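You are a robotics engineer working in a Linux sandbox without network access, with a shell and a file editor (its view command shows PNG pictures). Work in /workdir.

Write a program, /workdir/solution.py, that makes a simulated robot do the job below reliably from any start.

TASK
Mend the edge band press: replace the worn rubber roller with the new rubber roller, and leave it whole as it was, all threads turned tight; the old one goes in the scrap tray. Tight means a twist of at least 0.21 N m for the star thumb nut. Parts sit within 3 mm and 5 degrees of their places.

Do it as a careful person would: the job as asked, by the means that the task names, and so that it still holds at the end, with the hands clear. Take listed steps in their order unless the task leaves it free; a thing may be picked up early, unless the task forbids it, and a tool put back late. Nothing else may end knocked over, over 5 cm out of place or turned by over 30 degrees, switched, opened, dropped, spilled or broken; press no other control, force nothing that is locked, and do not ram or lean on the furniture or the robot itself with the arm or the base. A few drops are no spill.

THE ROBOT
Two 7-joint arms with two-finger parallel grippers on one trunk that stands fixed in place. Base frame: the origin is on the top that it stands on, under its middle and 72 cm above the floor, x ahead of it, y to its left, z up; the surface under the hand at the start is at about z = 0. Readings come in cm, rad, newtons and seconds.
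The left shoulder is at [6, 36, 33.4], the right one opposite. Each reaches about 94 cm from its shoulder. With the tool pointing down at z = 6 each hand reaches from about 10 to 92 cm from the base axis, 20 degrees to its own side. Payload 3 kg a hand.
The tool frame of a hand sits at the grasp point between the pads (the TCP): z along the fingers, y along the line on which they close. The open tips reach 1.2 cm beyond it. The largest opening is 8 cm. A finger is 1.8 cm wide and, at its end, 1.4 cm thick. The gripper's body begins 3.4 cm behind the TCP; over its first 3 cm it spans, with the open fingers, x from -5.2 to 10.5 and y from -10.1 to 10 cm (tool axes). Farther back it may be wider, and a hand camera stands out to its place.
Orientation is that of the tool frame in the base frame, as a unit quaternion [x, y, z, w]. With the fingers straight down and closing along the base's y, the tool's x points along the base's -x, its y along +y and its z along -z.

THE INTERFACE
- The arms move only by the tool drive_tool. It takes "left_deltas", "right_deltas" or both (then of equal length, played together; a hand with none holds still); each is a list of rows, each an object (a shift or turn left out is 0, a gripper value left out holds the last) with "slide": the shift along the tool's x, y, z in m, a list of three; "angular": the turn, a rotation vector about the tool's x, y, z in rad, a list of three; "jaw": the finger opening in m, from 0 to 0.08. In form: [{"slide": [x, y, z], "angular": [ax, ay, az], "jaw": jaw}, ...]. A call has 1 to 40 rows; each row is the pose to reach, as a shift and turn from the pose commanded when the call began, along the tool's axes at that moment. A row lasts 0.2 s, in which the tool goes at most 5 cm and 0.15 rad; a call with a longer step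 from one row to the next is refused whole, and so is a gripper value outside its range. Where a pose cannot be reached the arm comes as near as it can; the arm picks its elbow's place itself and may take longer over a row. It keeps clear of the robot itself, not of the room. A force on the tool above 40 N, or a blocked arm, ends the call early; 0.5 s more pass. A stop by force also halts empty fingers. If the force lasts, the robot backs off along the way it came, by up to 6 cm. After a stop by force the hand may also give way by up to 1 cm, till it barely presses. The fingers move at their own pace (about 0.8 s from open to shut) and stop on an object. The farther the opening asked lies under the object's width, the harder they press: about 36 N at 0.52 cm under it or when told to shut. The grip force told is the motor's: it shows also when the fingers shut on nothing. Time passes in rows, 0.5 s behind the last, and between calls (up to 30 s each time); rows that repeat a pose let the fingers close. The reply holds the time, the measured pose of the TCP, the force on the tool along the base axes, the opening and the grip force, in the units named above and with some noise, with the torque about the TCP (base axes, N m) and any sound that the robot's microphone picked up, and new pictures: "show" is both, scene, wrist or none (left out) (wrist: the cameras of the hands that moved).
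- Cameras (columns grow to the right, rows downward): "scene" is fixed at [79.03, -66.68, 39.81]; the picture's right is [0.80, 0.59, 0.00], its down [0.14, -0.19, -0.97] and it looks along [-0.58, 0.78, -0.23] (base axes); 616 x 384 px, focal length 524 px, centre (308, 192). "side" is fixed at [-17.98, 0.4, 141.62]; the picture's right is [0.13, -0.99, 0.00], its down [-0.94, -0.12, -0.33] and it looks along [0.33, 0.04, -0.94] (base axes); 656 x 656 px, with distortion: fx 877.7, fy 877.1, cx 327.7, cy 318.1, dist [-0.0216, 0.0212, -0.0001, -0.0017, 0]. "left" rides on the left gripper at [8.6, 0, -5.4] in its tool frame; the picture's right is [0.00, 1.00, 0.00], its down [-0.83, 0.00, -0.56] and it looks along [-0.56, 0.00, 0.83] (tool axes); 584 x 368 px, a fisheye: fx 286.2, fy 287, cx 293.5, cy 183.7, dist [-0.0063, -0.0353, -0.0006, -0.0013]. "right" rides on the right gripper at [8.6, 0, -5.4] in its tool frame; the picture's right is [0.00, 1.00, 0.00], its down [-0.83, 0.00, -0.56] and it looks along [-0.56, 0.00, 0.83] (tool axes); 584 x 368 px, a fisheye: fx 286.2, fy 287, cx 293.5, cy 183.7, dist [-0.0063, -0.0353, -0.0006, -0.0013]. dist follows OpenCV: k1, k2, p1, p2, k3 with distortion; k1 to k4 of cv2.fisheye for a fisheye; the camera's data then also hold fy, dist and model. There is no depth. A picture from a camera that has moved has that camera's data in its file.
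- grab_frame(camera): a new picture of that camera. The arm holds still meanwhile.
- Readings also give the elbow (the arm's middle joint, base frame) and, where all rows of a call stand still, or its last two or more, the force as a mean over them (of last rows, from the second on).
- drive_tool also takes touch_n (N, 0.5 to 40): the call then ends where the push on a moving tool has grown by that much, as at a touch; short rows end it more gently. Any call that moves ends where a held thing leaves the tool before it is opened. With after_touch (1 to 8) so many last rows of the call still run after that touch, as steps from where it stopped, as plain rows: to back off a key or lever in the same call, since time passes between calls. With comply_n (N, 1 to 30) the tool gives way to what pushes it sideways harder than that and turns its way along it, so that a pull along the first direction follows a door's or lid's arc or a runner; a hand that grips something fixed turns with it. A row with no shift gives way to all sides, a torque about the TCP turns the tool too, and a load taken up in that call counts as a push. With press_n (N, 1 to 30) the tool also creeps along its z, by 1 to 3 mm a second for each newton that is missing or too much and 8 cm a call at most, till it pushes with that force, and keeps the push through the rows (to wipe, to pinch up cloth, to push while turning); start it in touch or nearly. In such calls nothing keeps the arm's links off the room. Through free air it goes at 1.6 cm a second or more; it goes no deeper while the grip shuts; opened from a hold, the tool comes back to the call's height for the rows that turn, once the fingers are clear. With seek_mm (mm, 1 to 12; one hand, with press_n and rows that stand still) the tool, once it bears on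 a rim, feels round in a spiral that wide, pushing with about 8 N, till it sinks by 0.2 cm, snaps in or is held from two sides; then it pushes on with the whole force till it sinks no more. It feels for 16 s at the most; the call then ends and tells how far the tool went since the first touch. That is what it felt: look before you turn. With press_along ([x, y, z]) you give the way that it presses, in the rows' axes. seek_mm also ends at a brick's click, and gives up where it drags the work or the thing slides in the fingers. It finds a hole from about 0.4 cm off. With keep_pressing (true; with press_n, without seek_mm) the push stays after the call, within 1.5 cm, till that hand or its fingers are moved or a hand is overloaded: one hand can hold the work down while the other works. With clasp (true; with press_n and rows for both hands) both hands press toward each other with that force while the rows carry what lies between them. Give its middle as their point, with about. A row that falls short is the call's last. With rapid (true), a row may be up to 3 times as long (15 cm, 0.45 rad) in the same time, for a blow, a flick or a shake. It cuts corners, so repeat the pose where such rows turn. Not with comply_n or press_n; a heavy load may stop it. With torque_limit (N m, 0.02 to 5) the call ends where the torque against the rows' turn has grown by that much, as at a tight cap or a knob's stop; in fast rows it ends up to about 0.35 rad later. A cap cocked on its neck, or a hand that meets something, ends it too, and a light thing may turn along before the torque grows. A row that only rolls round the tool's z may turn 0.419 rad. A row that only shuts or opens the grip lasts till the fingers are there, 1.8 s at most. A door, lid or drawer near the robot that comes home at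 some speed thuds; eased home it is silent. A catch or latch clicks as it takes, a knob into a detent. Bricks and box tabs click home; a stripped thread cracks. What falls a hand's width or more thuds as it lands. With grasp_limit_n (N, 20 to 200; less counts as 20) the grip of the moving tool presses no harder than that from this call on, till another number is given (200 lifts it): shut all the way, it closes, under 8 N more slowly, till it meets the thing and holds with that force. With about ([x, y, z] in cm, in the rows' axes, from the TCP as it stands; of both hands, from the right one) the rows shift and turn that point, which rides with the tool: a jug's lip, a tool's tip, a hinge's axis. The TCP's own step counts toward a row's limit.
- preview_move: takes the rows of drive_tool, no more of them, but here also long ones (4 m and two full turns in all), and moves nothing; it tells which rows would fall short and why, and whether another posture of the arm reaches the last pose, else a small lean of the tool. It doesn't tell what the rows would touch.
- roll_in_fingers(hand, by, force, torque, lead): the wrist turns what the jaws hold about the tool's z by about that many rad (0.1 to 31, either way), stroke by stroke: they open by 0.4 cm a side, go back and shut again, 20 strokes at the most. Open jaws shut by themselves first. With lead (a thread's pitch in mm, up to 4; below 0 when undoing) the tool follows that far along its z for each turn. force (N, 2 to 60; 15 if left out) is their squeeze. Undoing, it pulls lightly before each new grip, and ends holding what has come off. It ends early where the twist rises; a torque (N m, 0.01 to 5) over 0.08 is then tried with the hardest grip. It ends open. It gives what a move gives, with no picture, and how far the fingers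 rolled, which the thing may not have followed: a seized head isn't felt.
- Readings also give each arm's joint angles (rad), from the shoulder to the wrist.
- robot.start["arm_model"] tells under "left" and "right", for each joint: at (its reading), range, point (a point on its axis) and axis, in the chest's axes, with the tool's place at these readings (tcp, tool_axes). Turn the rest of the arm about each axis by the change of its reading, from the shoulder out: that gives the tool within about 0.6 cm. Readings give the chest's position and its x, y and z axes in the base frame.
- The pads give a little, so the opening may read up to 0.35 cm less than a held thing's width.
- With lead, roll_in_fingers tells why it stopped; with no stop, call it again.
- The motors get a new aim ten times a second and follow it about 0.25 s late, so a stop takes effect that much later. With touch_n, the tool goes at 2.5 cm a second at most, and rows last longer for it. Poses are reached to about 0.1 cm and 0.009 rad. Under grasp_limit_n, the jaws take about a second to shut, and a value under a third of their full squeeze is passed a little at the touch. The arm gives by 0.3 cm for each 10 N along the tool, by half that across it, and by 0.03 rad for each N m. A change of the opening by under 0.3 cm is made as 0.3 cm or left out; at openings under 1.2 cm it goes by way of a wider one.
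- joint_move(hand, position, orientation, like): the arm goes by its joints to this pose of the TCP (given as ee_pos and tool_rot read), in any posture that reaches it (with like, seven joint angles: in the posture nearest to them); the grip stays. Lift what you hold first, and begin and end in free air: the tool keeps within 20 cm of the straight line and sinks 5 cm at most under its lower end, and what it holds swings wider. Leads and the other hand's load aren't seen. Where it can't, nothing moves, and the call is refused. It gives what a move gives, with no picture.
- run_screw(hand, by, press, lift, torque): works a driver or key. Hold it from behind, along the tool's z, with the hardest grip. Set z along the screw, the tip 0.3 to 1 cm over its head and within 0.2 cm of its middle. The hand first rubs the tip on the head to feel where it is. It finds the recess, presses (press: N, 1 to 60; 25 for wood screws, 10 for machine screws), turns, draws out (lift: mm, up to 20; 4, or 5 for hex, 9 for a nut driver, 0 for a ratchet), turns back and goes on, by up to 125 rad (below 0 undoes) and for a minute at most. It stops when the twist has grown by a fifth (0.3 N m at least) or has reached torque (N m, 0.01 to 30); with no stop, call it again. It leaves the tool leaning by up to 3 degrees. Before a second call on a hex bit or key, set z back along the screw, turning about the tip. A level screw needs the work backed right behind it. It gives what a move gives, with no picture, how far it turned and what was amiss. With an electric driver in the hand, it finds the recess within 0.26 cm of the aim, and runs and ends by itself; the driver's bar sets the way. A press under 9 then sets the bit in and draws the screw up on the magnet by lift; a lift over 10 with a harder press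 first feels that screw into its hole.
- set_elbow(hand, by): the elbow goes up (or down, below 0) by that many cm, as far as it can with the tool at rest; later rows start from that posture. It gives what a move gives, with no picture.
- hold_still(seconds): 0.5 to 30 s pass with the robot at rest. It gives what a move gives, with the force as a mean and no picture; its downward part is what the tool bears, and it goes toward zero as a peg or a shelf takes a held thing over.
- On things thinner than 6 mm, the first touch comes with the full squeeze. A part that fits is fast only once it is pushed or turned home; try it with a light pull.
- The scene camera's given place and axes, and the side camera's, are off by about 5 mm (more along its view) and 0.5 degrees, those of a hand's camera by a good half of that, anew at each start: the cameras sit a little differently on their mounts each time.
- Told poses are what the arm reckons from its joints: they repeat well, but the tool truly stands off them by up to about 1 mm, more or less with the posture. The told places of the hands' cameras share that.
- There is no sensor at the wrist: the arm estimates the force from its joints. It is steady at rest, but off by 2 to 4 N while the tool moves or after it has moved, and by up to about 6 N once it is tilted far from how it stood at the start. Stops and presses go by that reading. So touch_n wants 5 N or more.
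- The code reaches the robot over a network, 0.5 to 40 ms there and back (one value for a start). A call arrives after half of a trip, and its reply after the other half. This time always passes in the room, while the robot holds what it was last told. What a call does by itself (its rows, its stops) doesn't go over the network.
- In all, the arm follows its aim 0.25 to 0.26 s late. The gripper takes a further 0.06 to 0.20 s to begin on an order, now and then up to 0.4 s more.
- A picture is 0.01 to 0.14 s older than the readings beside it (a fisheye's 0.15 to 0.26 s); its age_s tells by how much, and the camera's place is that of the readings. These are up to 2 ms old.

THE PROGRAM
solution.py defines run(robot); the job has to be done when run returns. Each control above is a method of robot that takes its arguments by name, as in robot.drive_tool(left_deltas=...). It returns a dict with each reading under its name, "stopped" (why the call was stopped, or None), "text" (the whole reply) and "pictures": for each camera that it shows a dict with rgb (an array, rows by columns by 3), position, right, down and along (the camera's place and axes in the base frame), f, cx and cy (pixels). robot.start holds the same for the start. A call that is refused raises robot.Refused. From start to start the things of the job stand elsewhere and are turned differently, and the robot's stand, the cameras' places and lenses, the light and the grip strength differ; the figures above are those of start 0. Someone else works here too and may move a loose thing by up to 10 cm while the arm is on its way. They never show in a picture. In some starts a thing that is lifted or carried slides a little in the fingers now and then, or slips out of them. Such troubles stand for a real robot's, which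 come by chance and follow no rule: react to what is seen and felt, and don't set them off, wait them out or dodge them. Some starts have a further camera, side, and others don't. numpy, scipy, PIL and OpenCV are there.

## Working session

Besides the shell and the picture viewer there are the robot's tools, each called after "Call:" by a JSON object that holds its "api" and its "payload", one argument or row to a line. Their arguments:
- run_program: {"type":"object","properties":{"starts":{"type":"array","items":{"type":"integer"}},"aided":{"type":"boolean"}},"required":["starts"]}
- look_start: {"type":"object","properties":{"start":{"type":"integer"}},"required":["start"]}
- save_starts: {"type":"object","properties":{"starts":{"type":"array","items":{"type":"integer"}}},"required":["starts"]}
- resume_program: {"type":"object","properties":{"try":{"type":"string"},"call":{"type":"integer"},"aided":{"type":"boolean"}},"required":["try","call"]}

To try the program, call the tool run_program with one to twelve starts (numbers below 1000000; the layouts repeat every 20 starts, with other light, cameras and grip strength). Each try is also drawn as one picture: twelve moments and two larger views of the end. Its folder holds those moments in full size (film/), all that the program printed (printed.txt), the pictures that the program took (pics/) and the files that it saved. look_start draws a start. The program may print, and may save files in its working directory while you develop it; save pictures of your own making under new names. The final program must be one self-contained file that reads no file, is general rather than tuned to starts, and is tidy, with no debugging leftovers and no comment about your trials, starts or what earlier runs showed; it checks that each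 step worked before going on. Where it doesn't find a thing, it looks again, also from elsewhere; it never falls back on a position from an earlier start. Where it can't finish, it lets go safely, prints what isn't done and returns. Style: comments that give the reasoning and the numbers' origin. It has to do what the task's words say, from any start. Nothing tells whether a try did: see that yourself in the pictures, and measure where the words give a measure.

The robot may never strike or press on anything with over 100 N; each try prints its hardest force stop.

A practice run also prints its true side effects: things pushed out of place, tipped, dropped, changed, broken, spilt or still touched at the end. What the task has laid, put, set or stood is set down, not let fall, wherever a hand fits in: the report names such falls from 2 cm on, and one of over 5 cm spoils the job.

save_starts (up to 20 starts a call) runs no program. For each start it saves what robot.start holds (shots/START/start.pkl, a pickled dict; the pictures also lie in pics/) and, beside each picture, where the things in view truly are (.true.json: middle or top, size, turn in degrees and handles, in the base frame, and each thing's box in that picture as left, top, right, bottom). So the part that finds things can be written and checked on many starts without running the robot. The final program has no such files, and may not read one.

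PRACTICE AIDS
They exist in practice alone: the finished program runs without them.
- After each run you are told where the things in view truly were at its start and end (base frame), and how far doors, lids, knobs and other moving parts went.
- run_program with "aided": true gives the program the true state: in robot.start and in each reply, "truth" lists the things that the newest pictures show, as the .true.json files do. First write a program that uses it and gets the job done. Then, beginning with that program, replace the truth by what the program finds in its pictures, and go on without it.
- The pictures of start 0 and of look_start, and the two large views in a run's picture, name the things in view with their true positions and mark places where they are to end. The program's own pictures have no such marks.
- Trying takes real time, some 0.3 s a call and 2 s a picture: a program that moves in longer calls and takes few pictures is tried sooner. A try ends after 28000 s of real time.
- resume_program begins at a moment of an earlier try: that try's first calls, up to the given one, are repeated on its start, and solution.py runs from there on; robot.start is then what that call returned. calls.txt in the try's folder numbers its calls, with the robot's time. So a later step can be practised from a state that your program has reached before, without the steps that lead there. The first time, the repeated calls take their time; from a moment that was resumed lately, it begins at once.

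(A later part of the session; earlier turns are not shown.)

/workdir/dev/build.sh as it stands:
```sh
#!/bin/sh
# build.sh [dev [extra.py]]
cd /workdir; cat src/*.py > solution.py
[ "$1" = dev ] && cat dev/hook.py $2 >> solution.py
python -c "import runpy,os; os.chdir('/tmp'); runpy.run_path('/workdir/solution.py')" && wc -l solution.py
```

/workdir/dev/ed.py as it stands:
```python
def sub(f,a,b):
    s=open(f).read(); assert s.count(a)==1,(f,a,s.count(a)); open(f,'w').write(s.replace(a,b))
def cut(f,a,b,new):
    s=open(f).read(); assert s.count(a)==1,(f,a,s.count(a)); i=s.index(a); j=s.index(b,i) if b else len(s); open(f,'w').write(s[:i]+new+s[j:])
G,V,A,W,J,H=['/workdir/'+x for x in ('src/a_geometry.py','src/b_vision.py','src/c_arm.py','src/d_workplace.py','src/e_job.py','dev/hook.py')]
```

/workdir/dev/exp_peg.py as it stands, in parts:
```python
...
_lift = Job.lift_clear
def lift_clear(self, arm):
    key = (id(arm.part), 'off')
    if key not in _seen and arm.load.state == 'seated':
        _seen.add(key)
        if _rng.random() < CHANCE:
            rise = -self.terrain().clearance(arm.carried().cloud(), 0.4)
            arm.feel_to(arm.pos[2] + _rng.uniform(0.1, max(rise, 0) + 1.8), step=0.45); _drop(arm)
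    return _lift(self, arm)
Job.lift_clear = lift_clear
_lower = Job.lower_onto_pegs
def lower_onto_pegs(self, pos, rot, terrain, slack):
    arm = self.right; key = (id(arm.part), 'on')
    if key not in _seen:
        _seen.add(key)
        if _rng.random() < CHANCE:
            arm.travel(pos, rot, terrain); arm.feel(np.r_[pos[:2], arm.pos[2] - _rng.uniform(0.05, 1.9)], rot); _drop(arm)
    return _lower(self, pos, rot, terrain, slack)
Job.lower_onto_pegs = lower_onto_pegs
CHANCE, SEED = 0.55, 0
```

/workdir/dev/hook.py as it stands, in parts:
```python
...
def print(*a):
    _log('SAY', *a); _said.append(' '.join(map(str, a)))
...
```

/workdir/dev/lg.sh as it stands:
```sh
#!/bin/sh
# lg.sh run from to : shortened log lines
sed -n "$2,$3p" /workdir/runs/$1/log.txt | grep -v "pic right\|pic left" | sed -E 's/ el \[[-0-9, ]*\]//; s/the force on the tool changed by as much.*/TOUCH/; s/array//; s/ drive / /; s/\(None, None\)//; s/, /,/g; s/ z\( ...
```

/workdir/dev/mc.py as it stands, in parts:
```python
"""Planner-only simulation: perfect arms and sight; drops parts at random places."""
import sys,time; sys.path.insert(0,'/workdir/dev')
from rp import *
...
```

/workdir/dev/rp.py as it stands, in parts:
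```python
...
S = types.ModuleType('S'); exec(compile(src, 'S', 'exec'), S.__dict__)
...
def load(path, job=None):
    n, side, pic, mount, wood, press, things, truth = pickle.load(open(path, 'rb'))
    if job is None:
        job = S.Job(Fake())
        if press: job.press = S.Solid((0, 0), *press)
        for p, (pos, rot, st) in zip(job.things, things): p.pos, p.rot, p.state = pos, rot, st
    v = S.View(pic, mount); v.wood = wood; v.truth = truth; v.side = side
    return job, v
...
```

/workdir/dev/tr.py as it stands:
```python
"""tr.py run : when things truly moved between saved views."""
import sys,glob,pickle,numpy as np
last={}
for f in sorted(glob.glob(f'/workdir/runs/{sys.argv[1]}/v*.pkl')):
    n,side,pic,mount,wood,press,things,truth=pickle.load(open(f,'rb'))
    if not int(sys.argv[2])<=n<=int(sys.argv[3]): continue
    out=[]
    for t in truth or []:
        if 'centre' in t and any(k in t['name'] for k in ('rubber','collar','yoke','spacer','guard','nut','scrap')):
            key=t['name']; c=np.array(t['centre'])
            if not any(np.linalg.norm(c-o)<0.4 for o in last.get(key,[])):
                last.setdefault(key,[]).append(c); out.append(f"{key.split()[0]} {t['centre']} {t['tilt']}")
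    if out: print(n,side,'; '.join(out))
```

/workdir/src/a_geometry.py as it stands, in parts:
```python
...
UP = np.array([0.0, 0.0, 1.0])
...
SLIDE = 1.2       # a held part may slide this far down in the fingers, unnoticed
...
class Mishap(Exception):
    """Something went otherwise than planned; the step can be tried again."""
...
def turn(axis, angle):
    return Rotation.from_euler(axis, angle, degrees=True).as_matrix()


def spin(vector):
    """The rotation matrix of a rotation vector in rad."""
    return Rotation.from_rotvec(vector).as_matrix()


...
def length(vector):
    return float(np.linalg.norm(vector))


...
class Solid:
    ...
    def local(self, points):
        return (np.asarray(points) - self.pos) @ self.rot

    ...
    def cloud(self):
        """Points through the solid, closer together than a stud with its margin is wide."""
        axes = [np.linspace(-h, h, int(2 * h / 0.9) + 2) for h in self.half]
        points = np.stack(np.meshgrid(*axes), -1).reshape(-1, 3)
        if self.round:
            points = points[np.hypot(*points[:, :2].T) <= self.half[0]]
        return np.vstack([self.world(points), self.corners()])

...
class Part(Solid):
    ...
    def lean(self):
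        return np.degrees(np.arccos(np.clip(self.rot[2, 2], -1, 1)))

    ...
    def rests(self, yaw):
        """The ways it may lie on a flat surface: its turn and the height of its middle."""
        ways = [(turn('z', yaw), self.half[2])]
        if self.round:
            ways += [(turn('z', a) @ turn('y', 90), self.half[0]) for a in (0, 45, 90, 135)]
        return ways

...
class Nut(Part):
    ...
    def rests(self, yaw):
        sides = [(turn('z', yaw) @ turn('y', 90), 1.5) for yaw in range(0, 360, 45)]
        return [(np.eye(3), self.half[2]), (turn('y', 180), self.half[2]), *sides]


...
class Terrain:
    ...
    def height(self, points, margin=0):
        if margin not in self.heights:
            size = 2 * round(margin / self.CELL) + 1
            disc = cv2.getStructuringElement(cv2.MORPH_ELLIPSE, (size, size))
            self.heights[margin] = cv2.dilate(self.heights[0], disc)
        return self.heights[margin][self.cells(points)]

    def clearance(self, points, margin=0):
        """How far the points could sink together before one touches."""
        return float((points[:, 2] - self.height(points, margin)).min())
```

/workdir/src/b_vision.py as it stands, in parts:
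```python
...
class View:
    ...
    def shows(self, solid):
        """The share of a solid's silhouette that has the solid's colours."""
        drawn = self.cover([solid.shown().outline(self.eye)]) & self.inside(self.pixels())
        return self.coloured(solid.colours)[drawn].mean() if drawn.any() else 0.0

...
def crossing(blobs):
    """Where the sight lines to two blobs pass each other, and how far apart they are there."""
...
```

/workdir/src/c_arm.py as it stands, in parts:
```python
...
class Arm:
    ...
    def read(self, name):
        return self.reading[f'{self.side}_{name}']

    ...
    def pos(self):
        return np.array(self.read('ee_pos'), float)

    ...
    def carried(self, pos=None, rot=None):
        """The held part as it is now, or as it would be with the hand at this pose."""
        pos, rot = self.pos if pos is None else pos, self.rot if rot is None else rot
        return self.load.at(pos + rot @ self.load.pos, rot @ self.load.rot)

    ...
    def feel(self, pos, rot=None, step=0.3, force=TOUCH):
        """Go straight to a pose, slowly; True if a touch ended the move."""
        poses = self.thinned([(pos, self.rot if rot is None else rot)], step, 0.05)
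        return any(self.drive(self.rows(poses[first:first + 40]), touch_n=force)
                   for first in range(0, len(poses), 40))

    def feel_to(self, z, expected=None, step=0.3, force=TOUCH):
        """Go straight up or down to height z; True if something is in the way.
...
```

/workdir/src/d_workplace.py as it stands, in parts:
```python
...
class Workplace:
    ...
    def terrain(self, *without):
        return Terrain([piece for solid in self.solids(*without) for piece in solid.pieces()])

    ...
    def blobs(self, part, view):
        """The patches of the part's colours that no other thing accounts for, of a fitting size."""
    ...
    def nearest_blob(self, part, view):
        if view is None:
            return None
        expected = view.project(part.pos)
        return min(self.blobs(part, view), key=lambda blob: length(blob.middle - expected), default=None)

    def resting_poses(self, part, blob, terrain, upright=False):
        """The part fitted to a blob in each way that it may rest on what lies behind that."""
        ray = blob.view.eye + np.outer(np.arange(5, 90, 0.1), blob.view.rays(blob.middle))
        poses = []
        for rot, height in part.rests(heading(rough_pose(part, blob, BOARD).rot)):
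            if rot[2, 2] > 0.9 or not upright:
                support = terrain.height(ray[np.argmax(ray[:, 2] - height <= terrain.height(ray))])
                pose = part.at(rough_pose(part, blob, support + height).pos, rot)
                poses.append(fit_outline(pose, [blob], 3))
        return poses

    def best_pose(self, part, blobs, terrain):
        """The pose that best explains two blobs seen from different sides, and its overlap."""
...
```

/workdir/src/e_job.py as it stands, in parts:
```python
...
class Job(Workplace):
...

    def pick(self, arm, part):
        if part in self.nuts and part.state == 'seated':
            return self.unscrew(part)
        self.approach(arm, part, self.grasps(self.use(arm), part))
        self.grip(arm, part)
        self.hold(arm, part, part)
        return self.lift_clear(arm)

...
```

Call:
{"api": "run_program", "payload": {
  "starts": [70,71,72,73,74,75],
  "aided": true
}}

```text
start 70: the program ran to its end; ended at 1968 s after 1152 calls; force stops 0; side effects: none; picture: runs/026_start70/film.png
truly, at the start (base frame, cm): steel roller middle [27.9, 18.0, 6.8], turned -90.0 degrees; steel roller middle [27.9, 8.0, 6.8], turned -90.0 degrees; new rubber roller middle [22.8, -9.0, 3.8], turned -108.0 degrees; brass collar middle [27.9, 13.0, 8.8], turned -90.0 degrees; roller yoke middle [27.9, 13.0, 9.8], turned -90.0 degrees; spacer sleeve middle [27.9, 22.8, 11.1], turned -90.0 degrees; spacer sleeve middle [27.9, 3.2, 11.1], turned -90.0 degrees; finger guard middle [27.9, 13.0, 12.3], turned -90.0 degrees; star thumb nut middle [27.9, 22.8, 13.6], turned -90.0 degrees; star thumb nut middle [27.9, 3.2, 13.6], turned -90.0 degrees; worn rubber roller middle [27.9, 13.0, 6.2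], turned -90.0 degrees; scrap top [28.9, -19.0, 2.2], turned -90.0 degrees; hinge leaflet middle [64.4, -9.5, 13.3], turned -90.0 degrees; lid middle [81.0, 11.0, 23.6], turned 70.0 degrees; press leaflet middle [64.4, 35.5, 13.3], turned -90.0 degrees; white spirit bottle middle [81.0, 11.0, 12.2], turned 70.0 degrees
truly, at the end (base frame, cm): steel roller middle [27.9, 17.9, 6.8], turned -90.0 degrees; steel roller middle [27.9, 7.9, 6.8], turned -90.0 degrees; new rubber roller middle [27.9, 12.9, 6.2], turned -87.0 degrees; brass collar middle [27.9, 13.0, 8.8], turned -117.0 degrees; roller yoke middle [27.8, 13.0, 9.8], turned -90.0 degrees; spacer sleeve middle [27.8, 22.7, 11.1], turned 8.0 degrees; spacer sleeve middle [27.9, 3.1, 11.1], turned -18.0 degrees; finger guard middle [27.8, 13.0, 12.3], turned -90.0 degrees; star thumb nut middle [27.9, 22.7, 13.6], turned 155.0 degrees; star thumb nut middle [27.9, 3.1, 13.6], turned 39.0 degrees; worn rubber roller middle [28.8, -18.9, 4.2], turned -75.0 degrees; scrap top [28.9, -19.0, 2.2], turned -90.0 degrees
14 messages; last: The press is mended, and the worn roller is in the scrap tray.

start 71: the program ran to its end; ended at 1498 s after 892 calls; force stops 1, the hardest at 40 N; side effects: none; picture: runs/026_start71/film.png
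truly, at the start (base frame, cm): steel roller middle [27.9, 18.0, 6.8], turned -90.0 degrees; steel roller middle [27.9, 8.0, 6.8], turned -90.0 degrees; new rubber roller middle [29.9, -4.7, 3.8], turned -95.0 degrees; brass collar middle [27.9, 13.0, 8.8], turned -90.0 degrees; roller yoke middle [27.9, 13.0, 9.8], turned -90.0 degrees; spacer sleeve middle [27.9, 22.8, 11.1], turned -90.0 degrees; spacer sleeve middle [27.9, 3.2, 11.1], turned -90.0 degrees; finger guard middle [27.9, 13.0, 12.3], turned -90.0 degrees; star thumb nut middle [27.9, 22.8, 13.6], turned -90.0 degrees; star thumb nut middle [27.9, 3.2, 13.6], turned -90.0 degrees; worn rubber roller middle [27.9, 13.0, 6.2], turned -90.0 degrees; scrap top [28.9, -19.0, 2.2], turned -90.0 degrees; press leaflet middle [64.4, 35.5, 13.3], turned -90.0 degrees; hinge leaflet middle [64.4, -9.5, 13.3], turned -90.0 degrees; lid middle [81.0, 11.0, 23.6], turned 70.0 degrees; white spirit bottle middle [81.0, 11.0, 12.2], turned 70.0 degrees
truly, at the end (base frame, cm): steel roller middle [27.9, 18.0, 6.8], turned -90.0 degrees; steel roller middle [27.9, 8.0, 6.8], turned -90.0 degrees; new rubber roller middle [27.9, 13.0, 6.2], turned -77.0 degrees; brass collar middle [27.9, 13.0, 8.8], turned -76.0 degrees; roller yoke middle [27.9, 13.0, 9.8], turned -90.0 degrees; spacer sleeve middle [27.9, 22.8, 11.1], turned -121.0 degrees; spacer sleeve middle [27.9, 3.3, 11.1], turned -111.0 degrees; finger guard middle [27.9, 13.1, 12.3], turned -90.0 degrees; star thumb nut middle [27.9, 22.8, 13.6], turned 57.0 degrees; star thumb nut middle [27.9, 3.2, 13.6], turned -106.0 degrees; worn rubber roller middle [29.0, -19.3, 4.2], turned -79.0 degrees; scrap top [28.9, -19.0, 2.2], turned -90.0 degrees
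10 messages; last: The press is mended, and the worn roller is in the scrap tray.

start 72: the program ran to its end; ended at 2652 s after 1606 calls; force stops 0; side effects: none; picture: runs/026_start72/film.png
truly, at the start (base frame, cm): steel roller middle [27.9, 18.0, 6.8], turned -90.0 degrees; steel roller middle [27.9, 8.0, 6.8], turned -90.0 degrees; new rubber roller middle [33.3, -4.7, 3.8], turned 143.0 degrees; brass collar middle [27.9, 13.0, 8.8], turned -90.0 degrees; roller yoke middle [27.9, 13.0, 9.8], turned -90.0 degrees; spacer sleeve middle [27.9, 22.8, 11.1], turned -90.0 degrees; spacer sleeve middle [27.9, 3.2, 11.1], turned -90.0 degrees; finger guard middle [27.9, 13.0, 12.3], turned -90.0 degrees; star thumb nut middle [27.9, 22.8, 13.6], turned -90.0 degrees; star thumb nut middle [27.9, 3.2, 13.6], turned -90.0 degrees; worn rubber roller middle [27.9, 13.0, 6.2], turned -90.0 degrees; scrap top [28.9, -19.0, 2.2], turned -90.0 degrees; press leaflet middle [64.4, 35.5, 13.3], turned -90.0 degrees; hinge leaflet middle [64.4, -9.5, 13.3], turned -90.0 degrees; lid middle [81.0, 11.0, 23.6], turned 70.0 degrees; press job board middle [36.9, 13.0, 1.9], turned -90.0 degrees
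truly, at the end (base frame, cm): steel roller middle [27.8, 18.0, 6.8], turned -90.0 degrees; steel roller middle [27.8, 8.0, 6.8], turned -90.0 degrees; new rubber roller middle [27.8, 13.0, 6.2], turned 123.0 degrees; brass collar middle [27.8, 13.0, 8.8], turned -92.0 degrees; roller yoke middle [27.8, 13.0, 9.8], turned -90.0 degrees; spacer sleeve middle [27.8, 22.8, 11.1], turned -108.0 degrees; spacer sleeve middle [27.8, 3.1, 11.1], turned -123.0 degrees; finger guard middle [27.8, 13.0, 12.3], turned -90.0 degrees; star thumb nut middle [27.8, 22.8, 13.6], turned -155.0 degrees; star thumb nut middle [27.8, 3.2, 13.6], turned 83.0 degrees; worn rubber roller middle [28.7, -19.1, 4.2], turned -100.0 degrees; scrap top [28.9, -19.1, 2.2], turned -90.0 degrees
23 messages; last: The press is mended, and the worn roller is in the scrap tray.

start 73: the program ran to its end; ended at 1473 s after 928 calls; force stops 0; side effects: none; picture: runs/026_start73/film.png
truly, at the start (base frame, cm): steel roller middle [27.9, 28.0, 6.8], turned -90.0 degrees; steel roller middle [27.9, 18.0, 6.8], turned -90.0 degrees; new rubber roller middle [37.1, 18.8, 3.8], turned -66.0 degrees; brass collar middle [27.9, 23.0, 8.8], turned -90.0 degrees; roller yoke middle [27.9, 23.0, 9.8], turned -90.0 degrees; spacer sleeve middle [27.9, 13.2, 11.1], turned -90.0 degrees; finger guard middle [27.9, 23.0, 12.3], turned -90.0 degrees; star thumb nut middle [27.9, 32.8, 13.6], turned -90.0 degrees; star thumb nut middle [27.9, 13.2, 13.6], turned -90.0 degrees; worn rubber roller middle [27.9, 23.0, 6.2], turned -90.0 degrees; scrap top [28.9, -9.0, 2.2], turned -90.0 degrees; press leaflet middle [64.4, 45.5, 13.3], turned -90.0 degrees; hinge leaflet middle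 [64.4, 0.5, 13.3], turned -90.0 degrees; press job board middle [36.9, 23.0, 1.9], turned -90.0 degrees
truly, at the end (base frame, cm): steel roller middle [27.9, 28.0, 6.8], turned -90.0 degrees; steel roller middle [27.9, 18.0, 6.8], turned -90.0 degrees; new rubber roller middle [27.9, 23.0, 6.2], turned -56.0 degrees; brass collar middle [27.9, 23.1, 8.8], turned -146.0 degrees; roller yoke middle [27.9, 23.1, 9.8], turned -90.0 degrees; spacer sleeve middle [27.9, 13.2, 11.1], turned -59.0 degrees; finger guard middle [27.8, 23.0, 12.3], turned -90.0 degrees; star thumb nut middle [25.8, 43.2, 3.5], turned 43.0 degrees; star thumb nut middle [37.9, 5.2, 2.9], turned 99.0 degrees; worn rubber roller middle [29.1, -8.9, 4.2], turned -60.0 degrees; scrap top [28.9, -9.0, 2.2], turned -90.0 degrees; lid middle [81.0, 21.0, 23.6], turned 70.0 degrees
9 messages; last: Stopped, as the star nut is not to be found.  Not done: star nut put on, star nut put on, work inspected.

start 74: the program ran to its end; ended at 1463 s after 841 calls; force stops 0; side effects: none; picture: runs/026_start74/film.png
truly, at the start (base frame, cm): steel roller middle [27.9, 18.0, 6.8], turned -90.0 degrees; steel roller middle [27.9, 8.0, 6.8], turned -90.0 degrees; new rubber roller middle [28.2, -3.7, 3.8], turned -73.0 degrees; brass collar middle [27.9, 13.0, 8.8], turned -90.0 degrees; roller yoke middle [27.9, 13.0, 9.8], turned -90.0 degrees; spacer sleeve middle [27.9, 22.8, 11.1], turned -90.0 degrees; spacer sleeve middle [27.9, 3.2, 11.1], turned -90.0 degrees; finger guard middle [27.9, 13.0, 12.3], turned -90.0 degrees; star thumb nut middle [27.9, 22.8, 13.6], turned -90.0 degrees; star thumb nut middle [27.9, 3.2, 13.6], turned -90.0 degrees; worn rubber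 roller middle [27.9, 13.0, 6.2], turned -90.0 degrees; scrap top [28.9, -19.0, 2.2], turned -90.0 degrees; press leaflet middle [64.7, 37.4, 13.3], turned -90.0 degrees; hinge leaflet middle [64.4, -9.5, 13.3], turned -90.0 degrees; lid middle [81.0, 11.0, 23.6], turned 70.0 degrees; scrap tray middle [28.9, -19.0, 3.6], turned -90.0 degrees
truly, at the end (base frame, cm): steel roller middle [27.9, 18.0, 6.8], turned -90.0 degrees; steel roller middle [27.9, 8.0, 6.8], turned -90.0 degrees; new rubber roller middle [27.9, 13.1, 6.2], turned -94.0 degrees; brass collar middle [27.9, 13.0, 8.8], turned -72.0 degrees; roller yoke middle [27.9, 13.1, 9.8], turned -90.0 degrees; spacer sleeve middle [27.9, 22.8, 11.1], turned -152.0 degrees; spacer sleeve middle [27.9, 3.2, 11.1], turned -101.0 degrees; finger guard middle [27.9, 13.1, 12.3], turned -90.0 degrees; star thumb nut middle [27.9, 22.8, 13.6], turned 38.0 degrees; star thumb nut middle [27.9, 3.2, 13.6], turned -136.0 degrees; worn rubber roller middle [29.2, -19.3, 4.2], turned -89.0 degrees; scrap top [28.9, -19.0, 2.2], turned -90.0 degrees
8 messages; last: The press is mended, and the worn roller is in the scrap tray.

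start 75: the program ran to its end; ended at 1538 s after 890 calls; force stops 0; side effects: none; picture: runs/026_start75/film.png
truly, at the start (base frame, cm): steel roller middle [27.9, 18.0, 6.8], turned -90.0 degrees; steel roller middle [27.9, 8.0, 6.8], turned -90.0 degrees; new rubber roller middle [36.3, -3.7, 3.8], turned -101.0 degrees; brass collar middle [27.9, 13.0, 8.8], turned -90.0 degrees; roller yoke middle [27.9, 13.0, 9.8], turned -90.0 degrees; finger guard middle [27.9, 13.0, 12.3], turned -90.0 degrees; star thumb nut middle [27.9, 22.8, 13.6], turned -90.0 degrees; star thumb nut middle [27.9, 3.2, 13.6], turned -90.0 degrees; worn rubber roller middle [27.9, 13.0, 6.2], turned -90.0 degrees; scrap top [28.9, -19.0, 2.2], turned -90.0 degrees; lid middle [81.0, 11.0, 23.6], turned 70.0 degrees; hinge leaflet middle [64.4, -9.5, 13.3], turned -90.0 degrees; press leaflet middle [64.4, 35.5, 13.3], turned -90.0 degrees; white spirit bottle middle [81.0, 11.0, 12.2], turned 70.0 degrees
truly, at the end (base frame, cm): steel roller middle [27.9, 18.0, 6.8], turned -90.0 degrees; steel roller middle [27.8, 8.0, 6.8], turned -90.0 degrees; new rubber roller middle [27.9, 12.9, 6.2], turned -81.0 degrees; brass collar middle [27.9, 13.0, 8.8], turned -88.0 degrees; roller yoke middle [27.8, 13.0, 9.8], turned -90.0 degrees; spacer sleeve middle [27.8, 3.2, 11.1], turned -90.0 degrees; finger guard middle [27.8, 13.0, 12.3], turned -90.0 degrees; star thumb nut middle [27.9, 22.8, 13.6], turned 67.0 degrees; star thumb nut middle [27.8, 3.2, 13.6], turned -28.0 degrees; worn rubber roller middle [29.3, -19.1, 4.2], turned -70.0 degrees; scrap top [28.9, -19.0, 2.2], turned -90.0 degrees
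10 messages; last: The press is mended, and the worn roller is in the scrap tray.
```

```bash
cd /workdir; cat > dev/st2.sh <<'EOF'
#!/bin/sh
# st2.sh NNN : each drop with what was seen next
for d in /workdir/runs/$1_start*; do echo "== $(basename $d)"; python - $d/log.txt <<'PY'
import sys,re
out='';step=''
for l in open(sys.argv[1]):
    if l.startswith('STEP'):
        if out: print(step,out)
        out='';step=' '.join(l.split()[3:5])[:16]+':'; on=False
    elif l.startswith('DROP'): out+=' D%s'%l.split()[-1].strip('[]'); on=True
    elif l.startswith('SAY Try'):
        if not ('slipped' in l and re.search(r' D[\d.]+$',out)): out+=' <'+l[21:60].strip()+'>'; on=True
    elif l.startswith('SAY'): out+=' '+l[4:70].strip()
    elif l.startswith('DRAGGED'): out+=' drag'
    elif l.startswith('FEELYOKE') and on: out+=' feel:'+''.join(x[0] for x in l.split()[1:3])
    elif l.startswith('EXAM') and on:
        m=re.search(r'EXAM (\w+).* (True|False) (\w+) .*lean (\d+).*TRUE., \[.*?, ([\d.]+)\], (\d+),.*array\(\[(.*)\]\)',l)
        if m:
            e=sum(float(x)**2 for x in m[7].split(','))**.5
            out+=' '+(m[1][:2]+':' if m[1] not in step and m[1][:4] not in step else '')+(m[3][0] if m[2]=='True' else '?')+('' if abs((int(m[4])-int(m[6])+90)%180-90)<20 else f'({m[4]}/{m[6]})')+('' if e<0.5 else '!%.1f'%e)
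        else: out+=' ??'
if out: print(step,out)
PY
done
EOF
chmod +x dev/st2.sh; dev/st2.sh 026
```

```text
== 026_start70
take_off star:  D16.4 a
take_off star:  D16.4 l!0.6
take_off spacer:  D13.9 s
take_off brass:  D10.5 a(23/0) drag yo:l a(44/0) drag yo:l <something is in the way of the fingers> yo:l a drag yo:l a(33/0) drag yo:l a(49/0) drag yo:l a(40/0) drag yo:l a(21/0) <there is no room to grip the brass coll> a
scrap worn:  D13.9 s l l l l l
put_on new:  D13.1 s D <the new roller slipped out of the finge> s
put_on brass:  D12.4 s
put_on yoke:  D15.6 feel:Ts
put_on spacer:  D14.8 a a l
put_on spacer:  D16.4 s
inspect:  The press is mended, and the worn roller is in the scrap tray.
== 026_start71
take_off star:  D16.7 a(90/0)!1.1
take_off finger:  D13.6 s
take_off spacer:  D16.5 s
take_off yoke:  D13.4 feel:Ts
put_on new:  <the fingers did not close on the new ro> l l D12.9 s D <the new roller slipped out of the finge> s
put_on spacer:  D <the spacer sleeve slipped out of the fi> s
put_on finger:  D15.4 l l
inspect:  The press is mended, and the worn roller is in the scrap tray.
== 026_start72
take_off star:  D16.3 l!0.6
take_off finger:  D14.9 s
take_off spacer:  D14.4 s
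take_off yoke:  D10.2 feel:Ts
take_off brass:  D11.2 a(29/0)
put_on brass:  D12.4 a l
put_on yoke:  D15.7 feel:Ta <the yoke slipped out of the fingers.> feel:Ta <the yoke slipped out of the fingers.> feel:Ta <the yoke slipped out of the fingers.> feel:Ta <the yoke slipped out of the fingers.> feel:Ta <the yoke slipped out of the fingers.> feel:Ta <the yoke slipped out of the fingers.> feel:Ta <the yoke slipped out of the fingers.> feel:Ta <the yoke slipped out of the fingers.> feel:Ta l
put_on spacer:  D14.8 s
put_on star:  D16.2 a(90/0)!1.2 l(0/47) <the star nut did not go on.> l(0/47) <the star nut slipped out of the fingers> ?!23.0 a a <something is in the way of the fingers> a a l(0/48) <the star nut did not go on.> l(0/47) <the star nut slipped out of the fingers> a(90/110) a l
inspect:  The press is mended, and the worn roller is in the scrap tray.
== 026_start73
take_off star:  D15.5 l!0.6
take_off brass:  D9.3 a(35/0) drag ne:l a(31/0) drag fi:l a(35/0) drag fi:l a(31/0) drag fi:l a(36/0) <there is no room to grip the brass coll> a(41/0) drag fi:l a(23/0)
scrap worn:  D10.1 l s l l
put_on brass:  D11.2 a l
put_on yoke:  D14.3 feel:Ts
put_on spacer:  <the spacer sleeve did not go on.> l
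put_on star:  D15.8 ?(0/152)!0.7 ?(0/152)!0.7 Stopped, as the star nut is not to be found.  Not done: star nut p
== 026_start74
take_off star:  D16.1 l!0.6
take_off spacer:  D15.6 s
take_off yoke:  D15.6 feel:Ts
take_off brass:  D10.6 a
put_on new:  D12.9 s
put_on spacer:  D14.8 s
put_on star:  D <the star nut slipped out of the fingers> a l
inspect:  The press is mended, and the worn roller is in the scrap tray.
== 026_start75
take_off star:  D <the star nut slipped out of the fingers> l!0.6
take_off star:  D16.3 a(90/0)!1.2
take_off finger:  D13.6 a <the fingers did not close on the finger> s
take_off spacer:  D14.8 s
put_on spacer:  D <the spacer sleeve slipped out of the fi> s
put_on finger:  D15.4 s
put_on star:  D15.7 l!0.6
put_on star:  D16.6 a l
inspect:  The press is mended, and the worn roller is in the scrap tray.
```

```bash
cd /workdir; n=$(grep -n "DROP yoke" runs/026_start72/log.txt | tail -1 | cut -d: -f1); dev/lg.sh 026_start72 $((n-3)) $((n+62)) 140 | sed -E "s/,'err'.*//; s/ q \[[^]]*\]//"; python dev/tr.py 026_start72 500 1000 | cut -c1-200 | tail -n +2
```

```text
576 t902 r 17 [27.78,12.92,16.96] yaw 89.84 F [2.4,-0.8,-3.4] gap 2.78 
577 t903 r 2 T [27.76,12.89,16.59] yaw 90.16 F [2.9,-1.3,-1.7] gap 2.78 
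578 t904 r 2 [27.76,12.89,16.57] yaw 90.32 F [2.2,-1.2,-1.2] gap 3.38 
DROP yoke [27.8 12.9 15.7]
SAY Trying again,as the yoke slipped out of the fingers.
579 t905 r 2 [27.76,12.89,16.56] yaw 90.32 F [2.2,-1.2,-1.2] gap 3.97 
581 t908 r 14 [36.88,3.07,35.98] yaw -0.17 z(-0.425 -0.003) F [0.9,0.8,-1.1] gap 3.97 
582 t910 joint r 0 [36.87,3.08,35.97] yaw -0.06 z(-0.425 -0.003) F [0.8,0.8,-1.2] gap 3.97 
586 t914 r 9 [27.74,12.91,18.99] yaw -0.00 F [1.2,1.0,-1.2] gap 3.97 
PRESS [27.824 12.938] 0.141 [ 0.05 -0.42 -0.17] [ 0.63 -0.29 -0.18]
590 t918 r 14 [27.86,12.91,18.98] yaw 90.32 F [0.7,-0.1,-1.4] gap 3.97 
593 t921 r 2 [27.86,12.91,18.99] yaw 90.16 F [0.8,-0.1,-1.4] gap 0.0 
595 t922 r 4 [27.87,5.6,17.35] yaw 90.16 F [2.1,0.7,-1.0] gap 0.0 
596 t926 r 19 T [27.86,5.61,13.08] yaw 90.16 F [1.1,0.8,-1.0] gap 0.0 TOUCH
597 t927 r 7 T [27.85,5.6,13.0] yaw 90.16 F [0.8,-0.2,-0.5] gap 0.0 TOUCH
598 t929 r 4 [27.86,5.51,17.44] yaw 90.16 F [2.1,0.4,-1.5] gap 0.0 
600 t930 r 6 [27.83,20.33,17.22] yaw 90.16 F [1.7,0.5,-0.9] gap 0.0 
601 t933 r 19 T [27.79,20.38,15.51] yaw 90.16 F [1.8,-0.7,0.8] gap 0.0 TOUCH
602 t934 r 19 T [27.8,20.38,15.51] yaw 90.16 F [1.5,-1.0,-0.2] gap 0.0 TOUCH
603 t935 r 3 [27.82,20.3,17.41] yaw 90.16 F [1.1,0.4,-1.9] gap 0.0 
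605 t937 r 6 [27.87,5.54,17.34] yaw 90.16 F [0.7,0.9,-0.7] gap 0.0 
606 t941 r 19 T [27.81,5.55,12.94] yaw 90.16 F [1.1,0.9,-0.5] gap 0.0 TOUCH
607 t942 r 6 T [27.82,5.55,12.92] yaw 90.16 F [0.2,0.0,0.3] gap 0.0 TOUCH
608 t943 r 5 [27.82,5.56,17.42] yaw 90.16 F [0.9,-0.4,-1.4] gap 0.0 
FEELYOKE True askew [27.82 12.94 12.58] 10
609 t945 r 2 [27.83,5.58,17.41] yaw 90.32 F [1.3,0.0,-1.2] gap 5.78 
611 t946 r 4 [27.84,12.71,15.91] yaw 89.91 z(0.003 0.172) F [1.1,0.0,-1.1] gap 5.78 
612 t948 r 4 T [27.87,12.82,14.03] yaw 89.90 z(0.004 0.173) F [1.7,-0.7,-1.0] gap 5.78 
613 t948 r 1 T [27.79,12.81,13.86] yaw 90.43 z(-0.006 0.172) F [1.9,0.4,-0.7] gap 5.78 
614 t950 r 3 T [27.85,12.78,13.42] yaw 90.08 z(-0.000 0.172) F [1.7,-0.1,-1.6] gap 5.78 
615 t951 r 2 [27.85,12.78,13.42] yaw 90.07 z(0.001 0.170) F [1.8,0.1,-1.6] gap 2.78 
616 t952 r 14 T [27.81,12.71,13.88] yaw 90.40 z(0.001 0.170) F [2.1,0.0,-5.4] gap 2.78 TOUCH
617 t954 r 29 T [27.87,12.66,14.05] yaw 90.25 z(-0.002 0.170) F [1.2,0.7,-6.2] gap 2.78 TOUCH
618 t955 r 28 T [27.86,12.66,14.11] yaw 90.26 z(-0.003 0.169) F [1.8,-1.6,-7.7] gap 2.78 TOUCH
619 t957 r 28 T [27.88,12.78,16.01] yaw 90.23 z(0.002 0.175) F [1.3,0.7,-1.3] gap 1.76 the held thing left the too 
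SAY Trying again,as the yoke slipped out of the fingers.
620 t958 r 2 [27.89,12.76,15.97] yaw 90.23 z(0.001 0.176) F [1.7,0.4,-1.7] gap 4.05 
622 t962 r 15 [36.85,3.03,36.1] yaw 0.19 z(-0.420 -0.006) F [1.8,0.1,-1.2] gap 4.05 
623 t964 joint r 0 [36.84,3.03,36.08] yaw 0.19 z(-0.420 -0.006) F [1.8,0.1,-1.2] gap 4.05 
627 t968 r 9 [27.78,12.96,19.02] yaw 0.23 F [0.8,0.3,-1.4] gap 4.05 
PRESS [27.811 12.946] 0.135 [ 0.05 -0.42 -0.17] [ 0.63 -0.29 -0.18]
631 t972 r 14 [27.87,12.92,19.0] yaw 90.16 F [0.1,0.4,-2.7] gap 4.05 
634 t974 r 2 [27.86,12.92,19.0] yaw 90.00 F [0.2,0.4,-2.7] gap 0.0 
636 t976 r 4 [27.86,5.53,17.37] yaw 90.00 F [1.3,-0.1,-2.6] gap 0.0 
637 t980 r 19 T [27.86,5.58,12.96] yaw 90.08 F [0.8,-0.1,0.5] gap 0.0 TOUCH
638 t981 r 6 T [27.87,5.58,12.95] yaw 90.08 F [1.4,-0.8,0.5] gap 0.0 TOUCH
639 t982 r 4 [27.74,5.5,17.44] yaw 90.08 F [2.2,1.2,-1.7] gap 0.0 
641 t984 r 6 [27.84,20.33,17.35] yaw 90.00 F [1.0,0.2,-1.6] gap 0.0 
642 t986 r 19 T [27.85,20.32,15.59] yaw 90.00 F [1.9,-0.6,-1.0] gap 0.0 TOUCH
643 t987 r 20 T [27.82,20.36,15.6] yaw 90.00 F [2.2,-0.7,-1.2] gap 0.0 TOUCH
644 t988 r 3 [27.77,20.36,17.41] yaw 90.00 F [1.5,0.9,-0.9] gap 0.0 
646 t990 r 6 [27.92,5.57,17.33] yaw 90.49 F [1.3,-0.3,-0.6] gap 0.0 
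647 t994 r 19 T [27.93,5.55,12.92] yaw 90.49 F [2.1,0.5,-1.3] gap 0.0 TOUCH
648 t995 r 6 T [27.94,5.55,12.91] yaw 90.49 F [1.7,0.2,-0.3] gap 0.0 TOUCH
649 t996 r 5 [27.8,5.51,17.35] yaw 90.49 F [1.4,0.1,-1.8] gap 0.0 
FEELYOKE True askew [27.81 12.95 12.62] 10
650 t998 r 2 [27.81,5.49,17.44] yaw 90.49 F [1.1,0.4,-2.3] gap 5.78 
652 t999 r 4 [27.77,12.82,15.8] yaw 90.04 z(0.008 0.175) F [1.8,-0.3,-0.1] gap 5.78 
653 t1001 r 4 T [27.78,12.77,14.18] yaw 90.01 z(-0.003 0.183) F [0.7,0.8,-1.2] gap 5.78 
654 t1002 r 2 T [27.91,12.87,13.79] yaw 90.00 z(0.000 0.175) F [2.3,-0.3,-0.4] gap 5.78 
533 right brass [42.9, -13.9, 2.4] 0
584 right roller [27.8, 12.8, 12.5] 9
667 right roller [27.4, 12.8, 12.5] 11
993 right roller [27.8, 13.0, 9.8] 0
```

```bash
cd /workdir; python - <<'EOF'
import glob,re
for f in sorted(glob.glob('runs/0[12]*/log.txt')):
    if f<'runs/016': continue
    L=open(f).read().split('\n')
    for i,l in enumerate(L):
        if l.startswith('STEP') and ('take_off yoke' in l or 'take_off finger' in l or 'take_off brass' in l or 'take_off spacer' in l or 'scrap' in l):
            seq=[]; shut=False; gap=None
            for m in L[i+1:i+30]:
                if m.startswith(('STEP','SAY','DROP','INHAND')): break
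                x=re.search(r'drive . (\d+) (T?) \[.*?, ([\d.]+)\].*F \[.*?, ([-\d.]+)\] gap ([\d.]+)',m)
                if not x: continue
                if gap and float(x[5])<gap-0.8 and x[1]=='2' and not x[2] and seq==['T']: shut=True; seq=[]; continue
                gap=float(x[5])
                if not shut: seq=['T'] if x[2] else []
                elif x[2]: seq.append((x[3],x[4],'force' in m))
                else: break
            if shut and any(s[2] for s in seq): print(f[5:17],l.split()[-1],[(s[0],s[1]) for s in seq])
EOF
n=$(grep -n "DROP star" runs/026_start73/log.txt | tail -1 | cut -d: -f1); dev/lg.sh 026_start73 $((n)) $((n+40)) 140 | sed -E "s/,'err'.*//; s/ q \[[^]]*\]//; s/ F .*//"
```

```text
016_start0/l roller [('10.42', '0.1'), ('12.49', '-1.2'), ('14.52', '-1.4')]
017_start25/ roller [('7.66', '2.6'), ('7.66', '1.8'), ('7.66', '1.8'), ('7.65', '1.0'), ('7.73', '1.5'), ('7.84', '0.0'), ('7.82', '1.8'), ('7.74', '1.0'), ('7.7', '0.3')]
017_start7/l roller [('7.73', '-2.7'), ('8.14', '-1.3'), ('8.23', '-1.8'), ('8.22', '-0.3'), ('8.23', '0.0'), ('8.17', '-3.0'), ('8.17', '-1.5'), ('8.15', '2.6'), ('8.1', '-0.4')]
023_start58/ yoke [('11.62', '-1.5'), ('15.72', '-1.8')]
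025_start62/ roller [('9.53', '0.7'), ('13.3', '0.8'), ('14.4', '-0.5')]
DROP star nut [27.8 32.9 15.8]
SAY Trying again,as the star nut slipped out of the fingers.
862 t1420 r 2 [27.82,32.92,16.46] yaw -104.13
863 t1421 r 3 [27.83,32.97,18.69] yaw -104.13
865 t1429 r 36 [37.02,13.16,35.96] yaw -0.11 z(-0.427 0.000)
866 t1430 joint r 0 [37.0,13.18,35.95] yaw 0.11 z(-0.427 -0.000)
870 t1434 r 10 [28.92,32.92,24.25] yaw -0.00
873 preview row 3: the arm would meet the other arm; short by 0.9 cm and 0.157 rad; no clear posture reaches the last pose
874 preview row 5: the arm would meet the other arm; short by 3.9 cm and 0.0 rad; no clear posture reaches the last pose f
875 preview row 1: the arm would meet the other arm; short by 1.8 cm and 0.0 rad; no clear posture reaches the last pose f
876 preview row 12: the arm would meet the other arm; short by 4.5 cm and 0.0 rad; no clear posture reaches the last pose 
NOVIEW [24.3 38.7 23.9] 75
EXAM star nut False askew [25.54 43.36 2.85] lean 0 yaw 7.00 ('TRUE',[25.8,43.2,3.5],152,43.0
878 t1438 r 10 [36.88,13.08,35.88] yaw -0.16 z(-0.429 0.004)
879 t1439 joint r 0 [36.88,13.1,35.86] yaw -0.14 z(-0.429 0.002)
883 t1442 r 6 [29.82,23.12,36.05] yaw -0.05 z(-0.425 0.004)
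884 t1443 joint r 0 [29.83,23.12,36.08] yaw -0.19 z(-0.425 0.006)
887 preview row 3: the arm would meet the other arm; short by 4.3 cm and 0.0 rad; no clear posture reaches the last pose f
888 preview row 3: the arm would meet the other arm; short by 4.3 cm and 0.0 rad; no clear posture reaches the last pose f
889 preview row 3: the arm would meet the other arm; short by 4.4 cm and 0.0 rad; no clear posture reaches the last pose f
890 preview row 5: the arm would meet the other arm; short by 3.6 cm and 0.0 rad; no clear posture reaches the last pose f
NOVIEW [43.8 25.2 36. ] 0
892 t1447 r 10 [35.94,-0.88,36.0] yaw 0.22 z(-0.422 -0.001)
896 t1451 r 12 [27.91,23.22,19.03] yaw -0.23
PRESS [27.834 23.132] 0.148 [-0.03 0.06 0.06] [ 0.05 -0.39 0.12]
900 t1454 r 5 [28.83,32.91,24.23] yaw 0.34
903 preview row 3: the arm would meet the other arm; short by 1.0 cm and 0.175 rad; no clear posture reaches the last pose
904 preview row 5: the arm would meet the other arm; short by 4.0 cm and 0.0 rad; no clear posture reaches the last pose f
905 preview row 1: the arm would meet the other arm; short by 1.9 cm and 0.0 rad; no clear posture reaches the last pose f
906 preview row 12: the arm would meet the other arm; short by 4.5 cm and 0.0 rad; no clear posture reaches the last pose 
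NOVIEW [24.3 38.7 23.9] 75
EXAM star nut False askew [25.58 43.34 2.85] lean 0 yaw 2.47 ('TRUE',[25.8,43.2,3.5],152,43.0
908 t1458 r 10 [36.8,13.19,35.97] yaw -0.00 z(-0.425 0.000)
```

```bash
cd /workdir; cat > /tmp/e10.py <<'EOF'
import sys; sys.path.insert(0,'/workdir/dev')
from ed import *
sub(G,'''        if margin not in self.heights:
            size = 2 * round(margin / self.CELL) + 1
            disc = cv2.getStructuringElement(cv2.MORPH_ELLIPSE, (size, size))
            self.heights[margin] = cv2.dilate(self.heights[0], disc)
''','''        """A margin below 0 makes the things narrower."""
        if margin not in self.heights:
            size = 2 * round(abs(margin) / self.CELL) + 1
            disc = cv2.getStructuringElement(cv2.MORPH_ELLIPSE, (size, size))
            self.heights[margin] = (cv2.dilate if margin > 0 else cv2.erode)(self.heights[0], disc)
''')
sub(W,'''        poses = []
        for rot, height in part.rests(''','''        ground = terrain.height(ray, -0.6)  # nothing rests on the tip of a peg
        poses = []
        for rot, height in part.rests(''')
sub(W,"support = terrain.height(ray[np.argmax(ray[:, 2] - height <= terrain.height(ray))])","support = ground[np.argmax(ray[:, 2] - height <= ground)]")
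cut(J,"    def lift_clear(self","    def pick(self",'''    def lift_clear(self, arm):
        """Raise the held part straight up off its pegs or from between its neighbours."""
        # A tilted long part wedges on its pegs, the more so the harder it is pulled.  It comes
        # free when its low end is raised.
        pose = arm.carried()
        slope = 0 if pose.round else np.arcsin(pose.rot[2, 1])
        if abs(slope) > 0.03:
            arm.feel(arm.pos + abs(slope) * pose.half[1] * UP, spin(-slope * pose.rot[:, 0]) @ arm.rot)
        rise = -self.terrain().clearance(arm.carried().cloud(), 0.4)
        height, rot = arm.pos[2] + max(rise, 0) + SLIDE + arm.droop, arm.rot
        if not arm.feel_to(height, step=0.45):
            return
        # It may have tilted in the fingers; which way, trying shows.
        for tilt in () if pose.round else (6, -6, 9, -9):
            arm.feel(arm.pos - 0.1 * UP)
            arm.feel(arm.pos + 0.8 * UP, rot @ turn('y', tilt), 0.15)
            if not arm.feel_to(height):
                return
        # A bore that rubs on its pin takes a firmer pull than a touch.
        if arm.feel_to(height, step=0.2, force=2 * arm.TOUCH):
            raise Mishap(f'the {arm.part.name} sticks')

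''')
EOF
python /tmp/e10.py; dev/build.sh dev; cat > dev/rex.py <<'EOF'
"""rex.py glob : replay every two-view examination of the logs with the current code."""
import sys,re,glob,time; sys.path.insert(0,'/workdir/dev')
from rp import *
np.set_printoptions(precision=1,suppress=True)
tot=bad=0
for f in sorted(sum((glob.glob(f'/workdir/runs/{g}/log.txt') for g in sys.argv[1:]),[])):
    d=f[:-7]; pics=[]; best=False
    for l in open(f):
        if ' pic ' in l and glob.glob(d+'v%04d.pkl'%int(l.split()[0])): pics.append(int(l.split()[0]))
        if l.startswith('BEST'): best=True
        if l.startswith('EXAM'):
            m=re.search(r'EXAM (.*) (True|False) (\w+) \[(.*?)\] lean (\d+).*TRUE., (\[.*?\]), (\d+),',l)
            if m and best:
                job,v1=load(d+'v%04d.pkl'%pics[-2]); job2,v2=load(d+'v%04d.pkl'%pics[-1]); job=job2
                true=np.array(eval(m[6])); old=np.array(m[4].split(),float); tilt=int(m[7])
                p=min((q for q in job.things if q.name==m[1]),key=lambda q:S.length(q.pos-old))
                if v1.side=='left': job.arm_for=lambda pos:job.left
                T=job.terrain(p); b=job.nearest_blob(p,v1); pairs=[[b,s] for s in job.blobs(p,v2)] if b else []
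                def err(pos,lean): 
                    dl=abs(lean-tilt) if 'nut' in p.name else abs(min(lean,180-lean)-min(tilt,180-tilt))
                    return S.length(pos-true),dl
                eo=err(old,int(m[5])) if m[2]=='True' else (9,99)
                if pairs:
                    sc,pose,st=job.best_pose(p,min(pairs,key=lambda q:S.crossing(q)[1]),T); en=err(pose.pos,pose.lean()) if sc>=0.6 else (9,99)
                else: sc,st,en=0,'none',(9,99)
                isbad=lambda e:e[0]>0.6 or e[1]>20
                tot+=1; bad+=isbad(en)
                if isbad(en) or isbad(eo): print(f[14:25],pics[-1],p.name,job.press.local(true),tilt,'| old %.1f %d'%eo,m[3],'| new %.1f %d'%en,st,'%.2f'%sc,'BAD' if isbad(en) else '',flush=True)
            best=False
print(bad,'of',tot)
EOF
(timeout 570 python dev/rex.py '026_start7[012]' > /tmp/r1.txt 2>&1 & timeout 570 python dev/rex.py '026_start7[345]' '025_*' > /tmp/r2.txt 2>&1; wait); cat /tmp/r1.txt /tmp/r2.txt
```

```text
1980 solution.py
026_start70 291 brass collar [ 0.  -0.   8.8] 0 | old 0.3 23 askew | new 0.0 0 level 1.02 
026_start70 318 brass collar [ 0.  -0.   8.8] 0 | old 0.1 44 askew | new 0.0 0 level 1.01 
026_start70 383 brass collar [ 0.  -0.   8.8] 0 | old 0.2 33 askew | new 0.0 0 level 1.01 
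026_start70 410 brass collar [0.  0.1 8.8] 0 | old 0.2 49 askew | new 0.1 0 level 1.01 
026_start70 437 brass collar [0.  0.1 8.8] 0 | old 0.2 40 askew | new 0.1 0 level 1.00 
026_start70 464 brass collar [0.  0.1 8.8] 0 | old 0.3 21 askew | new 0.1 0 level 1.01 
026_start71 111 star nut [-0.   9.8 14.3] 0 | old 1.1 90 askew | new 0.4 15 askew 0.81 
026_start72 80 star nut [ 0.  -9.8 14.3] 0 | old 0.6 0 level | new 0.4 17 askew 0.82 
026_start72 325 brass collar [-0.   0.   8.8] 0 | old 0.3 29 askew | new 0.1 0 level 0.99 
026_start72 1151 star nut [ 0.1  9.8 14.3] 0 | old 1.2 90 askew | new 0.4 17 askew 0.81 
026_start72 1176 star nut [  8.1 -19.9   3.1] 47 | old 0.4 47 level | new 0.4 46 level 0.99 BAD
026_start72 1235 star nut [  7.3 -21.1   3.1] 47 | old 0.4 47 level | new 0.4 46 level 0.96 BAD
026_start72 1365 star nut [  9.9 -21.3   3.1] 48 | old 0.5 48 level | new 0.5 47 level 0.98 BAD
026_start72 1426 star nut [  7.3 -21.1   3.1] 47 | old 0.3 47 level | new 0.3 46 level 0.93 BAD
026_start72 1460 star nut [ 1.3  9.7 14.3] 110 | old 0.4 20 askew | new 0.4 20 level 0.89 BAD
5 of 60
025_start63 437 spacer sleeve [ 12.1 -22.9   2.7] 0 | old 0.1 90 askew | new 0.1 89 level 0.87 BAD
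025_start66 344 spacer sleeve [ 19.9 -16.1   2.7] 0 | old 0.1 90 askew | new 0.1 89 level 0.79 BAD
025_start67 507 spacer sleeve [ 22.8 -28.7   2.7] 0 | old 0.2 90 askew | new 0.2 89 level 0.87 BAD
025_start67 519 spacer sleeve [ 13.1 -29.    2.7] 0 | old 0.2 90 askew | new 0.2 89 level 0.83 BAD
025_start67 610 spacer sleeve [ 22.8 -28.7   2.7] 0 | old 0.2 90 askew | new 0.2 89 level 0.75 BAD
025_start68 318 spacer sleeve [ 10.9 -28.2   2.7] 0 | old 0.2 39 askew | new 0.2 39 askew 0.85 BAD
025_start69 438 spacer sleeve [ 14.9 -19.    2.7] 0 | old 0.2 90 askew | new 0.2 89 level 0.66 BAD
026_start73 236 brass collar [0.  0.  8.8] 0 | old 0.2 35 askew | new 0.1 0 level 1.01 
026_start73 264 brass collar [0.  0.  8.8] 0 | old 0.2 31 askew | new 0.1 0 level 1.00 
026_start73 292 brass collar [0.  0.  8.8] 0 | old 0.1 35 askew | new 0.1 0 level 1.01 
026_start73 320 brass collar [0.  0.  8.8] 0 | old 0.4 31 askew | new 0.1 0 level 0.99 
026_start73 348 brass collar [0.  0.  8.8] 0 | old 0.2 36 askew | new 0.1 0 level 1.00 
026_start73 362 brass collar [0.  0.  8.8] 0 | old 0.2 41 askew | new 0.1 0 level 1.00 
026_start73 390 brass collar [0.  0.  8.8] 0 | old 0.2 23 askew | new 0.1 0 level 0.99 
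026_start73 676 spacer sleeve [  8.1 -23.    2.7] 0 | old 0.2 90 askew | new 0.2 89 level 0.75 BAD
026_start75 140 star nut [ 0.1  9.8 14.3] 0 | old 1.2 90 askew | new 0.5 15 askew 0.81 
8 of 96
```

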